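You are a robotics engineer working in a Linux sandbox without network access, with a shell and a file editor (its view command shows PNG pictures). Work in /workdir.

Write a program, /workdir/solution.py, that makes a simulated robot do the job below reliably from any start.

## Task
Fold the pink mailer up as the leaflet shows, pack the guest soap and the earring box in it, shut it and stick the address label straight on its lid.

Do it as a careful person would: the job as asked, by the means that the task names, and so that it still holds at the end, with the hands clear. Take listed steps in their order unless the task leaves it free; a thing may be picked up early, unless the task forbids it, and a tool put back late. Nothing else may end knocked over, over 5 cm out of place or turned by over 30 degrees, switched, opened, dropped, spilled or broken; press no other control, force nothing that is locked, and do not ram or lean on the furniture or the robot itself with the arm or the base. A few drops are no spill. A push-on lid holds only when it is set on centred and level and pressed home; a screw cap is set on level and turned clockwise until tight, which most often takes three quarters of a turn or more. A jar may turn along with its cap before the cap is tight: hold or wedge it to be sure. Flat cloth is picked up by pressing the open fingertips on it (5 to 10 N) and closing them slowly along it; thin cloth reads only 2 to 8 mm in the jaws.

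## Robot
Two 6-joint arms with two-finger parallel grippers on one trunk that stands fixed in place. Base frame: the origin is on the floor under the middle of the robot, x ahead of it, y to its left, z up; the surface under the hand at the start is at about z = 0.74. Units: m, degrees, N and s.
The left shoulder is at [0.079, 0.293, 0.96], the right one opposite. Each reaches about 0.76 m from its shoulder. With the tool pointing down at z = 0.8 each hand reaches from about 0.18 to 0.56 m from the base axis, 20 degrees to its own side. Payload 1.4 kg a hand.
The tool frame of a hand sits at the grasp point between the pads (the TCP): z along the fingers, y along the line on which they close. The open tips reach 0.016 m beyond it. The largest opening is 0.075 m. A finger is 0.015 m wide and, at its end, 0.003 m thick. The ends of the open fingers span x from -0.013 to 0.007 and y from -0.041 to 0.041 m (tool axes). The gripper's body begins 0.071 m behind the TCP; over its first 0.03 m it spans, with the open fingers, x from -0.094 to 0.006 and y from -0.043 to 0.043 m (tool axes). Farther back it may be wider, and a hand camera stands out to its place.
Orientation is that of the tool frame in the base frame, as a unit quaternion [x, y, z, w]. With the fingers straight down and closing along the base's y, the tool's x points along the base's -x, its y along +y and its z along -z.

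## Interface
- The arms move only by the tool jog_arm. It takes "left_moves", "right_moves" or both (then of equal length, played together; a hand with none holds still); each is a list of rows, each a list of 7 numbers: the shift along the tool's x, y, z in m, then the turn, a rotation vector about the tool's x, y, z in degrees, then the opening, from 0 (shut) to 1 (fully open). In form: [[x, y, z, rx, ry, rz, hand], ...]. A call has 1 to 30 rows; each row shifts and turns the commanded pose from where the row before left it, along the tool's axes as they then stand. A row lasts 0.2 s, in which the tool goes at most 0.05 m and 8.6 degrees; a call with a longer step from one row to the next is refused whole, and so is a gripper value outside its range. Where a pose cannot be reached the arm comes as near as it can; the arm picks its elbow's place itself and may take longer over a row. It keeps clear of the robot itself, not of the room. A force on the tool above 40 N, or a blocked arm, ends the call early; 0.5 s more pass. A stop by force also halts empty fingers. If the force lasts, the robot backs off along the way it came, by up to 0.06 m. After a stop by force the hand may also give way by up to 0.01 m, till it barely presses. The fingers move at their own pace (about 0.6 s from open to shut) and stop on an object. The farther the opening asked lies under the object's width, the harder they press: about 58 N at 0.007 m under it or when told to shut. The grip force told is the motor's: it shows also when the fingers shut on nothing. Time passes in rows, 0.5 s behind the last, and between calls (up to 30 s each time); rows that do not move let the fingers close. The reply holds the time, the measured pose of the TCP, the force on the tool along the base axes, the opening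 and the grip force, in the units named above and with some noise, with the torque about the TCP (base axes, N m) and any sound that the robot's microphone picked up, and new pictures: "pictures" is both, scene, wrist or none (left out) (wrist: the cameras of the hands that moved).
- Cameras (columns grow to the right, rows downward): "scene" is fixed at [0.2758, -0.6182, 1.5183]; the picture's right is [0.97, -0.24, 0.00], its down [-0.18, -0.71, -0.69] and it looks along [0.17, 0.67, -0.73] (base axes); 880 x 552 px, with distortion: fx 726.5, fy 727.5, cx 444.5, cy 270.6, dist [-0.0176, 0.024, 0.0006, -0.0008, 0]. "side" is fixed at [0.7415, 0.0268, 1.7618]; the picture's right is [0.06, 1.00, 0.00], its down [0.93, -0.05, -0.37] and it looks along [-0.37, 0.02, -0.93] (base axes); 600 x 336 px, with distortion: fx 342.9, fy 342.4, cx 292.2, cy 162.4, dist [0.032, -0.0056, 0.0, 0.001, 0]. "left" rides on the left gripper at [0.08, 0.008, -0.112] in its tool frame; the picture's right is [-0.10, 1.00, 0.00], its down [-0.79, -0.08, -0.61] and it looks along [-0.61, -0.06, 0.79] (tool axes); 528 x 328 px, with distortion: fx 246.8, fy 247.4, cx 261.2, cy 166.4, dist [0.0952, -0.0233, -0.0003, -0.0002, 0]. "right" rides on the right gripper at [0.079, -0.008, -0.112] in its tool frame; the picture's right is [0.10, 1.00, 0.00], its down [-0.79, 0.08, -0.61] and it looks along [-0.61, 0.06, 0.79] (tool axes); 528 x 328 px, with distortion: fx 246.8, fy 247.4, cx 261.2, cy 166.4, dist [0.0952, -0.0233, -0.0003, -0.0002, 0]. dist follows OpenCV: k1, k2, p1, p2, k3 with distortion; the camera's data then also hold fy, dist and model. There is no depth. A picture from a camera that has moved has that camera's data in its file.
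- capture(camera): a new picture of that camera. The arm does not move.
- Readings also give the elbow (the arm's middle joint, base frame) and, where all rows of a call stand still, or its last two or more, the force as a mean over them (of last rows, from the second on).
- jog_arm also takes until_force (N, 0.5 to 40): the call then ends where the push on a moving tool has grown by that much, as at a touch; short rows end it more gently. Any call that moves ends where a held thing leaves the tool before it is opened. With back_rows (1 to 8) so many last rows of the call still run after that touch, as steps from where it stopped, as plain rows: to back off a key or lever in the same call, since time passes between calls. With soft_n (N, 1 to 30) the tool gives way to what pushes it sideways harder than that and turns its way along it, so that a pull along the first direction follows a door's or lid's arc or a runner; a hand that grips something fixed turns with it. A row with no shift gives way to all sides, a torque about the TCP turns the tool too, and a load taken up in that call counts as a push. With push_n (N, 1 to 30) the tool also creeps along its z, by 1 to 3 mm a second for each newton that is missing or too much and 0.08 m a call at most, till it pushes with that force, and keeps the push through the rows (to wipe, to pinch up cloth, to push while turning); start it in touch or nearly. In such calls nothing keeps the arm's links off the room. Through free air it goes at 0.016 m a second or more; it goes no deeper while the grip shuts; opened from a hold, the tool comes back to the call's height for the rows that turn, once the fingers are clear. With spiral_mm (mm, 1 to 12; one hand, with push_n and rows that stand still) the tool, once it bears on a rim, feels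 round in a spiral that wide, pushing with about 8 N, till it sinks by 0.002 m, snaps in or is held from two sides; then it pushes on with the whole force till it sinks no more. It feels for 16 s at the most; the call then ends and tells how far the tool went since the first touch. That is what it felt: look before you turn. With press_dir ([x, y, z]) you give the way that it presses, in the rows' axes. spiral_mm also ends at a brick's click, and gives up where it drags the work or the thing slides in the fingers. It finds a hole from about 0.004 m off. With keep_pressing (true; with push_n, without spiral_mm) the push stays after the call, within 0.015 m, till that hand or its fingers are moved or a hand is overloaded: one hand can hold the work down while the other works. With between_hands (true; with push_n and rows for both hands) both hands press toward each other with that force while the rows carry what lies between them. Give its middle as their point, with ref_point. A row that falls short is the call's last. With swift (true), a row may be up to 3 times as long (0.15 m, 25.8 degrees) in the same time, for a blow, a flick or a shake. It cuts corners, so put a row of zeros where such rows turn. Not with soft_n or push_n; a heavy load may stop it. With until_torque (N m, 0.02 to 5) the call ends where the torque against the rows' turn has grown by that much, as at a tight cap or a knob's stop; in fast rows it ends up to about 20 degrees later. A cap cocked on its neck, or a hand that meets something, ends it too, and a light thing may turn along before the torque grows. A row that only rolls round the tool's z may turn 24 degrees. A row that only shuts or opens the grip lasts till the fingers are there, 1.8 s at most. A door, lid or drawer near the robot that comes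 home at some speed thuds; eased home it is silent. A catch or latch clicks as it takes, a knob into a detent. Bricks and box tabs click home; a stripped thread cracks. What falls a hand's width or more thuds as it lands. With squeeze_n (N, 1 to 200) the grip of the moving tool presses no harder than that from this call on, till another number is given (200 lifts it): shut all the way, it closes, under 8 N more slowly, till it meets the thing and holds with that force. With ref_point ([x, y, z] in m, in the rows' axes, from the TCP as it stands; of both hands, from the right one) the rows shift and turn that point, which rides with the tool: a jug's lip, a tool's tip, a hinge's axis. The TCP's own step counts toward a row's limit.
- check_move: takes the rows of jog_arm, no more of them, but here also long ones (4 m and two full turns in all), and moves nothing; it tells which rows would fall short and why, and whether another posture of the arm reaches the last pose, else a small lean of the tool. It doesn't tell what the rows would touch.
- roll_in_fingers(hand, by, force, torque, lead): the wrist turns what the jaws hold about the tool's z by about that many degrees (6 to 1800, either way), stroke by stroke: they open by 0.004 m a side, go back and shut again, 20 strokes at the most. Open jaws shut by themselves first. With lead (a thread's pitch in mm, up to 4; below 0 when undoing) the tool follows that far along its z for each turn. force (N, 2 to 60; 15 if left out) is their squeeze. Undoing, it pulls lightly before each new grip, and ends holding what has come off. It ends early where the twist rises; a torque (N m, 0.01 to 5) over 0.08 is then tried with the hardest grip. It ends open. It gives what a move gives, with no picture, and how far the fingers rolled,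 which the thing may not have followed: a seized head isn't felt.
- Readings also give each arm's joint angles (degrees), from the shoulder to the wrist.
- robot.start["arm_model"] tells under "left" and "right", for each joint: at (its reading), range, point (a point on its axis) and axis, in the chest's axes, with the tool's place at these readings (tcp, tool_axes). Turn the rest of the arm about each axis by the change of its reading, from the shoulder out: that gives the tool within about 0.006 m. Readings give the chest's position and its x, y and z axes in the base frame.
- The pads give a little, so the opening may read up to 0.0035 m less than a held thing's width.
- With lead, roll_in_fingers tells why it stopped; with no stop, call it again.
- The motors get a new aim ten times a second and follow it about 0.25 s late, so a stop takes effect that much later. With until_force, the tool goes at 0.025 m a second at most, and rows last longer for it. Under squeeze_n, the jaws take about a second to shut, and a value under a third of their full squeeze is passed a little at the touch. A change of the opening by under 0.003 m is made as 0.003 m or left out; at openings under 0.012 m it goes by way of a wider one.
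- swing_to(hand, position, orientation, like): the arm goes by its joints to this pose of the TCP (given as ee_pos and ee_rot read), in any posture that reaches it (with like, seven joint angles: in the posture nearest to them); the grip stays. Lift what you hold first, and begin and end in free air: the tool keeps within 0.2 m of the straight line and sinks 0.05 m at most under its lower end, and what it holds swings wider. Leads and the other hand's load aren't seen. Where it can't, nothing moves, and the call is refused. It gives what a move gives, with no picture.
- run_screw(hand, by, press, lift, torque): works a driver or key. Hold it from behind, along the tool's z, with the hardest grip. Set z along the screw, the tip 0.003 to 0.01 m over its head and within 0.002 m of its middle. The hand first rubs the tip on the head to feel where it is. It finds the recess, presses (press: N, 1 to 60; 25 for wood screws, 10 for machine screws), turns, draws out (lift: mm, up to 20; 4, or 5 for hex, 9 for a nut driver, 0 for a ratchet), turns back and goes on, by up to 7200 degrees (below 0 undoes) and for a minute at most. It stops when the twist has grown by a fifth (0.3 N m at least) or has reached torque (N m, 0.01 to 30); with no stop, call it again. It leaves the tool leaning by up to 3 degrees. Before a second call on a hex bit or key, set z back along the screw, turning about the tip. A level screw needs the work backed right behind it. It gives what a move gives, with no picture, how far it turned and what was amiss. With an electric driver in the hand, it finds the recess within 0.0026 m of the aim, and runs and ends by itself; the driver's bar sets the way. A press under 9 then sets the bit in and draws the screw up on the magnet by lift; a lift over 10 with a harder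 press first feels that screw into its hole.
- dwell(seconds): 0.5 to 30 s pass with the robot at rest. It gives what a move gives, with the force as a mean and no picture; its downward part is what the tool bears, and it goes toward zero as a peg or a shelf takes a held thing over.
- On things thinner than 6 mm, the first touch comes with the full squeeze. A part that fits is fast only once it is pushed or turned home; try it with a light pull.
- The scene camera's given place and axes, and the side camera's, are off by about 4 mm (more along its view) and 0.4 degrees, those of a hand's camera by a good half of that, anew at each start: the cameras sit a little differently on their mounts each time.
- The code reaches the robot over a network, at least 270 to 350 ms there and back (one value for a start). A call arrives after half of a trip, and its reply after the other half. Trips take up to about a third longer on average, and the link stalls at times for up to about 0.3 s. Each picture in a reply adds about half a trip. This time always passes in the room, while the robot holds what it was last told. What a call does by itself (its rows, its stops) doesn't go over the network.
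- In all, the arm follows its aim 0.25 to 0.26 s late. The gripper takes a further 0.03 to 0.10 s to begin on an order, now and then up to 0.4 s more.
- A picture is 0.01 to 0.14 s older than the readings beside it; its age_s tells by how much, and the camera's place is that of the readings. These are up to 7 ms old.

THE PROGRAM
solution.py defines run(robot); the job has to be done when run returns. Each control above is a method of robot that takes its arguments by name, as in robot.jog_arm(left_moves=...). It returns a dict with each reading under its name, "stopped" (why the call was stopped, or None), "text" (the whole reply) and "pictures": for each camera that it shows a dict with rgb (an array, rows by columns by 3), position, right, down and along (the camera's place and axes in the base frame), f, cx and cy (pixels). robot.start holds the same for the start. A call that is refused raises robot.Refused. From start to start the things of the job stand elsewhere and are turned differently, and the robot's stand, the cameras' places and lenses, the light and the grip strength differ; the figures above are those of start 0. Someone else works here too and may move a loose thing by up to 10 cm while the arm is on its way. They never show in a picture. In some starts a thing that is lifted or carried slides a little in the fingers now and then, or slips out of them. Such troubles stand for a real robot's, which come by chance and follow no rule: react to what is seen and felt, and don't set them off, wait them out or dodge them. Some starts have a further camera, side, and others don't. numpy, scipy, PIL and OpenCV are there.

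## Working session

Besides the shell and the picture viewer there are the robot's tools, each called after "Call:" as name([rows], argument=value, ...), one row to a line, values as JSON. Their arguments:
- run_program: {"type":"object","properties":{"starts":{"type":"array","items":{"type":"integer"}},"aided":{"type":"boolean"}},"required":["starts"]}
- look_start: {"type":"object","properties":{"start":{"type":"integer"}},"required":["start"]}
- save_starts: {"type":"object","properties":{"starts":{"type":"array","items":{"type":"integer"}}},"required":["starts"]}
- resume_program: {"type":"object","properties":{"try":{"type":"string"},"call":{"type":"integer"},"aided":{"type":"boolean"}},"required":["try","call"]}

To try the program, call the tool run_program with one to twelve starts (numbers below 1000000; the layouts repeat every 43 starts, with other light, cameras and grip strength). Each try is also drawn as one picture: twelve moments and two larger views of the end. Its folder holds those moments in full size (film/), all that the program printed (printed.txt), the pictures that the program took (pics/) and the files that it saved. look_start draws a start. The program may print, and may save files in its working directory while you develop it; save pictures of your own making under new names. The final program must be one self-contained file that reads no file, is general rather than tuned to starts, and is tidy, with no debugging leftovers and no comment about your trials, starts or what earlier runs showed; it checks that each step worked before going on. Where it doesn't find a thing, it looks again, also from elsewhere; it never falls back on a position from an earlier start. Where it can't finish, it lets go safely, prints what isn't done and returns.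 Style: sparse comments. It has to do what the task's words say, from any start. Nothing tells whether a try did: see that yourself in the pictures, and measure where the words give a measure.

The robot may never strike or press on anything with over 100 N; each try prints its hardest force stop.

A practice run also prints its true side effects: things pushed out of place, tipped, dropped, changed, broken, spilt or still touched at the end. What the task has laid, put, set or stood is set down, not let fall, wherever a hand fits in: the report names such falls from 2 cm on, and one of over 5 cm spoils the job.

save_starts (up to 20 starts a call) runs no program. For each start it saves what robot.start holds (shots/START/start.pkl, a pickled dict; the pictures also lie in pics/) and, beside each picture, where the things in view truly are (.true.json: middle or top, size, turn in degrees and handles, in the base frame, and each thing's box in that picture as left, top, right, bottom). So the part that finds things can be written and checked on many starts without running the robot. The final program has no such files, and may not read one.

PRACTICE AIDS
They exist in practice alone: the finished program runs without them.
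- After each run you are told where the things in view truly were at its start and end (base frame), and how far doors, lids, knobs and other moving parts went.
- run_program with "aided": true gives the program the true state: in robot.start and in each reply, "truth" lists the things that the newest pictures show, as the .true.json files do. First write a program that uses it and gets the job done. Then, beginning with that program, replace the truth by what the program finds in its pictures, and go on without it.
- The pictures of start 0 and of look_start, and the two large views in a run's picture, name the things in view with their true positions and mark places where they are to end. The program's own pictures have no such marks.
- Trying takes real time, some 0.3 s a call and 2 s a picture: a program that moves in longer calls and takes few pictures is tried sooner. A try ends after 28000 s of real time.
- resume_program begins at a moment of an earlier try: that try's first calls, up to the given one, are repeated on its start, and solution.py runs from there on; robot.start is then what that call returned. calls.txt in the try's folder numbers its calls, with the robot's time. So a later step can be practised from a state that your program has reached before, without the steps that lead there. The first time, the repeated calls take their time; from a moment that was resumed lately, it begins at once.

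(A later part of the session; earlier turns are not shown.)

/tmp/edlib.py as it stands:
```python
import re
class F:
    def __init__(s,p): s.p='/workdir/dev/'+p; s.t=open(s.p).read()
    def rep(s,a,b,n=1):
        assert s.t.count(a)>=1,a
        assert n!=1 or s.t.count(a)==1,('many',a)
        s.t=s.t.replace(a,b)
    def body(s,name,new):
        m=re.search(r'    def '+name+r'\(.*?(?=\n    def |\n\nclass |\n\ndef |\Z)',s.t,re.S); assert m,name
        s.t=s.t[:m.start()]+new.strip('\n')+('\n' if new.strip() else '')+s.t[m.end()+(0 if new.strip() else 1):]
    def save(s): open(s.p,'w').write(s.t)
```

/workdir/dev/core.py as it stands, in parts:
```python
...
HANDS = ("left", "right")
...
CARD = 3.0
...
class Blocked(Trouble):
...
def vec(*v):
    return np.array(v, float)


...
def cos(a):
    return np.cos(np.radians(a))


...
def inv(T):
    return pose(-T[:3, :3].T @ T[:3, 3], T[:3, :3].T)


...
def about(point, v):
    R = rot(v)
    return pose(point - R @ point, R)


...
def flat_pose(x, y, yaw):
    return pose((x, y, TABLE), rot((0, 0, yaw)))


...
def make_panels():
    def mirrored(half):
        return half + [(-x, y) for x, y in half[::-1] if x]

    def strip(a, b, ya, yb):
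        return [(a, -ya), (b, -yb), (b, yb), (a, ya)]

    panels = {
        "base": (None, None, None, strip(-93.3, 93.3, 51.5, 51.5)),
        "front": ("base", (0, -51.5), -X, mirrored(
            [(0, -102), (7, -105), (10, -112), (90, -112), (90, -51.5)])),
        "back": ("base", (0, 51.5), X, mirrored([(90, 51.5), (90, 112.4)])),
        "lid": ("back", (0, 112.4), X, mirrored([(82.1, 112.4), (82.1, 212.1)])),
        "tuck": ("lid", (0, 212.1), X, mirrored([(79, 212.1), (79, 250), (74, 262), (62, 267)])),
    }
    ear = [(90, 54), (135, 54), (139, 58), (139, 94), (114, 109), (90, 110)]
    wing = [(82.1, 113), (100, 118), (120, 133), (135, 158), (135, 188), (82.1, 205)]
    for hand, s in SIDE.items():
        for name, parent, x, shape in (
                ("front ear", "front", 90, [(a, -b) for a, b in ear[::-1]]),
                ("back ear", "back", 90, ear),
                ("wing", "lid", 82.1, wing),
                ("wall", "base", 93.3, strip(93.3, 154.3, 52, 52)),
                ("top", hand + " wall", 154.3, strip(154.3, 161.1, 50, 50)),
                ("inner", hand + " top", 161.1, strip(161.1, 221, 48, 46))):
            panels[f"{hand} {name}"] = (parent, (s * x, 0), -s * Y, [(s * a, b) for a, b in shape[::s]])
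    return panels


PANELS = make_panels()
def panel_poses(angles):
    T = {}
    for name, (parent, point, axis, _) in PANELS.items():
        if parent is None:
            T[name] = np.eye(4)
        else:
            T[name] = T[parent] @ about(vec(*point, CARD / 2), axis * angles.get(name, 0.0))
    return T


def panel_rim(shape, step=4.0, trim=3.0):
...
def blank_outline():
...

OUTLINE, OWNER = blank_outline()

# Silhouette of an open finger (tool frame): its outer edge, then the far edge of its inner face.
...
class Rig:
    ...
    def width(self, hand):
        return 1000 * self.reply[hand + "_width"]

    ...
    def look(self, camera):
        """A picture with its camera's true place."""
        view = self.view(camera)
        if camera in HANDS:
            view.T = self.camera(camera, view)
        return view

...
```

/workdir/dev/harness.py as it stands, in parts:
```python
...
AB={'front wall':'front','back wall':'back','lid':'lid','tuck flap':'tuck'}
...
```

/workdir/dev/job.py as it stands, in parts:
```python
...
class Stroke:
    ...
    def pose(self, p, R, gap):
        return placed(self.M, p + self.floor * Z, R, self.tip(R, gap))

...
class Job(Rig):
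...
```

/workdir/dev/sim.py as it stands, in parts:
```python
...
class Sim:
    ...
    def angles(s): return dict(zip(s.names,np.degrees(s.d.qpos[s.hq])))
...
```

View /workdir/out/a.png

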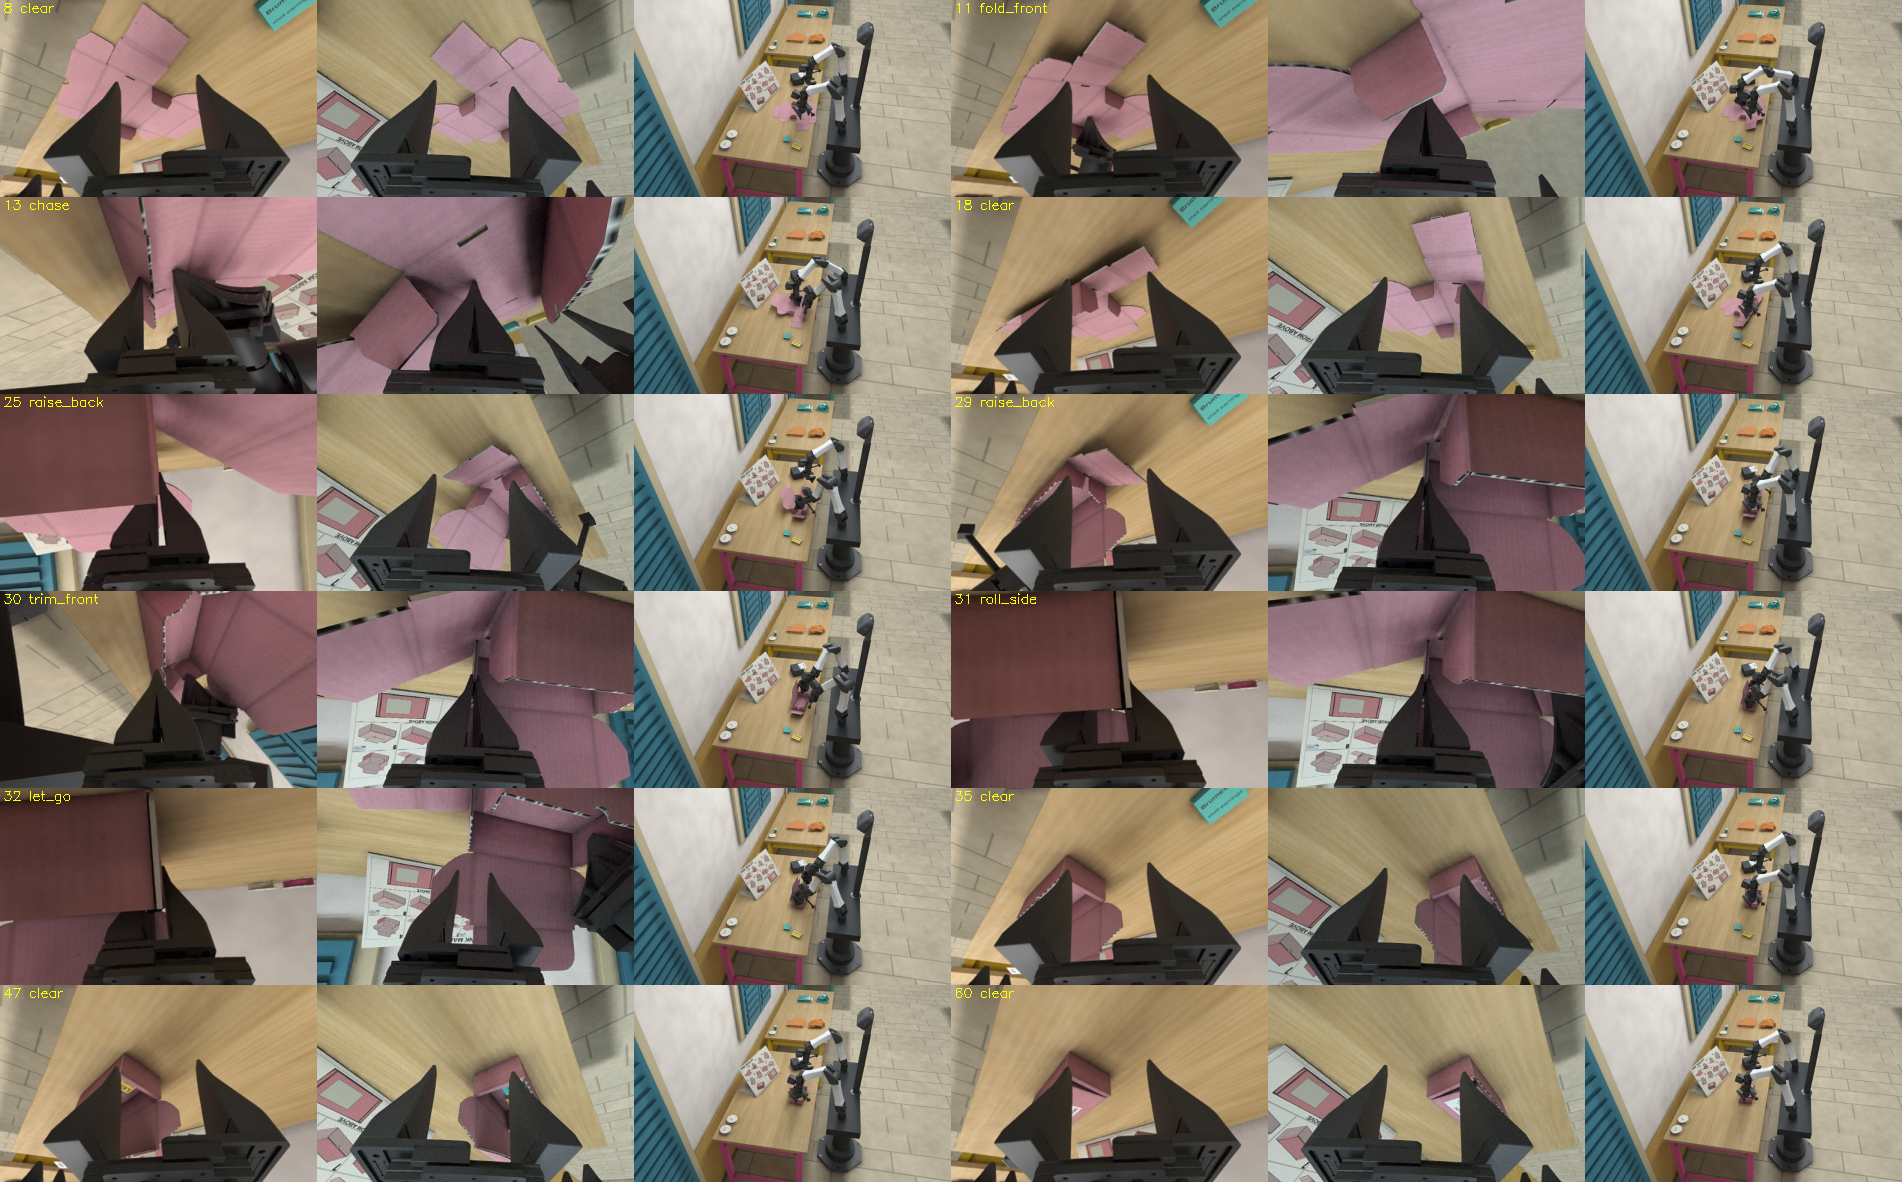

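```bash
cd /workdir && cp dev/core.py dev/core_ctx16.py && cp dev/job.py dev/job_ctx16.py && cp dev/first.py dev/first_ctx16.py && python3 - <<'E'
import sys; sys.path.insert(0,'/tmp')
from edlib import *
f=F('core.py')
f.rep('''        "base": (None, None, None, strip(-93.3, 93.3, 51.5, 51.5)),''','''        "base": (None, (0, 51.5), -X, strip(-93.3, 93.3, 51.5, 51.5)),''')
f.rep('''"back": ("base", (0, 51.5), X,''','''"back": (None, (0, 51.5), X,''')
f.rep('''    T = {}
    for name, (parent, point, axis, _) in PANELS.items():
        if parent is None:
            T[name] = np.eye(4)
        else:
            T[name] = T[parent] @ about(vec(*point, CARD / 2), axis * angles.get(name, 0.0))
    return T
''','''    """Each panel's pose. The angles of base and back wall count from the table, the others from their parent."""
    T = {}
    for name, (parent, point, axis, _) in PANELS.items():
        T[name] = T.get(parent, np.eye(4)) @ about(vec(*point, CARD / 2), axis * angles.get(name, 0.0))
    return T
''')
f.rep('''OUTLINE, OWNER = blank_outline()
''','''def make_atlas():
    atlas = np.full((600, 600), -1, np.int8)
    for k, panel in enumerate(PANELS.values()):
        cv2.fillPoly(atlas, [np.round(np.array(panel[3]) + 299.5).astype(np.int32)], k)
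    return atlas


def lineage(name):
    return [name] + lineage(PANELS[name][0]) if name else []


OUTLINE, OWNER = blank_outline()
NAMES = list(PANELS)
ATLAS = make_atlas()
RIMS = [panel_rim(panel[3], 8, 4) for panel in PANELS.values()]
RIM, RIM_PANEL = np.concatenate(RIMS), np.repeat(range(len(RIMS)), [len(rim) for rim in RIMS])
SWINGS = np.array([[hinge in lineage(name) for hinge in NAMES] for name in NAMES])
HINGES = np.array([(vec(*point, CARD / 2), axis) for _, point, axis, _ in PANELS.values()])


def panel_frames(M, angles):
    return M @ np.array(list(panel_poses(angles).values()))


def eyes(frames):
    """The camera's place in each panel's frame, and the height of the face that it sees."""
    eye = -np.einsum("pji,pj->pi", frames[:, :3, :3], frames[:, :3, 3])
    return eye, CARD * (eye[:, 2] > CARD / 2)


def first_hit(frames, rays):
    """The panel that each of a camera's rays meets first, or -1."""
    eye, face = eyes(frames)
    d = (rays @ frames[:, :3, :3]).astype(np.float32)
    s = (face - eye[:, 2]).astype(np.float32)[:, None] / (d[..., 2] + 1e-9)
    x, y = (np.clip(s * d[..., i] + (eye[:, i, None] + 300), 0, 599).astype(int) for i in (0, 1))
    s[(ATLAS[y, x] != np.arange(len(frames))[:, None]) | (s < 0)] = np.inf
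    return np.where(np.isfinite(s.min(0)), s.argmin(0), -1)
''')
f.save()
E
cat > dev/evload.py <<'E'
import sys,pickle,glob; sys.path.insert(0,'/workdir/dev')
from first import *
from scipy.optimize import least_squares
FULL={v:'pink mailer '+k for k,v in AB.items()}
def true_state(T,A):
    t=T['pink mailer']; c=1000*np.array(t['centre']); A={n:A.get(n,0.) for n in PANELS}
    rock=t['tilt'] if t['tilt']>2 and c[2]>743.5 else 0; A['base']=rock; A['back']-=rock
    M=flat_pose(c[0],c[1],t['yaw'])@pose((0,-51.5*(1-cos(rock)),0)); return M,A
def load(run):
    for e in pickle.load(open(f'/tmp/ev_{run}.pkl','rb')):
        j=Job.__new__(Job); j.__dict__.update(pickle.loads(e['state'])); j.reply=e['reply']
        M,A=true_state(e['T'],e['A']); e['M']=j.bias@M; e['A']=A; e['j']=j
        yield e
RUNS=sorted(f[8:-4] for f in glob.glob('/tmp/ev_*.pkl'))
def rays_of(v,step=1):
    u=np.stack(np.meshgrid(np.arange(0,v.rgb.shape[1],step),np.arange(0,v.rgb.shape[0],step)),-1).astype(np.float32)
    p=cv2.undistortPoints(((u-v.centre)/v.focal).reshape(-1,1,2),np.eye(3),np.array(v.dist))[:,0]; return np.c_[p,np.ones(len(p))],u.shape[:2]
E
cat > /tmp/st.py <<'E'
import sys; sys.path.insert(0,'/workdir/dev')
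from evload import *
np.set_printoptions(precision=2)
for run in RUNS[::2]:
    acc={h:{'card':[],'fing':[],'bg':[]} for h in HANDS}
    for e in list(load(run))[1::3]:
        j=e['j']
        for h in HANDS:
            v=j.look(h); r,sh=rays_of(v,4); hit=first_hit(inv(v.T)@panel_frames(e['M'],e['A']),r).reshape(sh)
            F=np.stack([v.red,v.pink,v.log[...,0]],-1)[::4,::4]; top=np.zeros(sh,bool); top[:36]=1
            card=cv2.erode((hit>=0).astype(np.uint8),np.ones((7,7)))>0; bg=cv2.erode((hit<0).astype(np.uint8),np.ones((7,7)))>0
            fm=np.zeros(sh,bool)
            if j.width(h)>70: fm[52:60,41:46]=1; fm[52:60,86:91]=1
            elif j.width(h)<4: fm[52:60,62:70]=1
            fm[70:76,50:82]=1
            acc[h]['card'].append(F[card&top]); acc[h]['bg'].append(F[bg&top]); acc[h]['fing'].append(F[fm])
    for h in HANDS[:1]:
        print(run[-8:],*[k+' '+' '.join('%.2f/%.2f/%.2f'%tuple(p) for p in np.percentile(np.concatenate(x),(3,50,97),axis=0).T) for k,x in acc[h].items()])
E
export OMP_NUM_THREADS=1; python3 /tmp/st.py
```

```text
_start43 card 0.25/0.32/0.45 -0.07/-0.01/-0.00 4.87/5.49/5.59 fing 0.05/0.14/0.21 -0.23/-0.15/-0.07 3.72/4.48/4.65 bg 0.00/0.20/0.24 -0.55/-0.34/-0.10 5.07/5.44/5.59
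_start46 card 0.27/0.28/0.33 -0.02/0.01/0.02 4.77/5.29/5.47 fing 0.03/0.12/0.24 -0.31/-0.17/-0.07 2.94/3.79/5.35 bg 0.07/0.16/0.19 -0.63/-0.34/-0.18 4.69/5.21/5.40
_start51 card 0.26/0.29/0.36 -0.01/0.03/0.05 4.45/5.44/5.58 fing -0.00/0.07/0.19 -0.29/-0.05/0.03 3.52/4.23/5.55 bg 0.07/0.18/0.19 -0.35/-0.29/-0.11 4.98/5.40/5.54
_start61 card 0.22/0.26/0.39 -0.08/0.04/0.07 4.68/5.19/5.43 fing 0.00/0.07/0.27 -0.27/-0.14/-0.01 3.13/4.18/5.38 bg -0.26/0.11/0.17 -0.37/-0.29/-0.06 4.57/5.28/5.59
_start64 card 0.23/0.25/0.27 0.08/0.09/0.10 5.22/5.39/5.49 fing 0.00/0.07/0.16 -0.21/-0.10/-0.00 3.19/4.02/5.33 bg 0.06/0.13/0.15 -0.52/-0.26/-0.13 5.06/5.30/5.50
_start69 card 0.22/0.29/0.31 -0.04/-0.03/-0.02 5.14/5.30/5.55 fing 0.05/0.10/0.18 -0.39/-0.17/-0.10 3.13/4.18/5.25 bg -0.01/0.16/0.20 -0.53/-0.36/-0.20 4.93/5.50/5.57
start101 card 0.27/0.32/0.45 -0.06/0.03/0.07 4.60/5.04/5.28 fing 0.02/0.10/0.32 -0.26/-0.10/0.01 2.99/3.95/5.20 bg -0.46/0.17/0.20 -0.35/-0.30/-0.05 4.33/5.12/5.31
start107 card 0.29/0.33/0.44 -0.11/-0.05/-0.03 4.59/5.31/5.56 fing 0.03/0.09/0.25 -0.24/-0.15/-0.07 3.41/4.23/4.97 bg 0.03/0.20/0.23 -0.63/-0.38/-0.16 4.99/5.37/5.59
start116 card 0.32/0.36/0.46 -0.02/0.01/0.02 4.83/5.24/5.50 fing 0.09/0.14/0.25 -0.26/-0.11/-0.03 3.40/4.28/4.99 bg 0.02/0.22/0.29 -0.37/-0.32/-0.08 4.44/5.33/5.49
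start122 card 0.32/0.34/0.35 -0.00/0.01/0.01 5.31/5.44/5.54 fing 0.08/0.13/0.22 -0.26/-0.13/-0.06 3.55/4.33/4.65 bg -0.47/0.22/0.24 -0.38/-0.34/-0.09 4.79/5.36/5.59
_start89 card 0.27/0.31/0.43 -0.05/0.03/0.06 4.58/5.13/5.37 fing 0.01/0.09/0.32 -0.29/-0.10/0.01 2.95/4.02/5.38 bg 0.06/0.16/0.19 -0.56/-0.30/-0.07 3.91/5.24/5.42
_start94 card 0.20/0.27/0.34 -0.02/0.05/0.05 4.27/5.34/5.45 fing -0.00/0.09/0.19 -0.29/-0.10/-0.01 3.17/4.09/5.42 bg 0.07/0.15/0.17 -0.35/-0.29/-0.14 4.96/5.23/5.39
```

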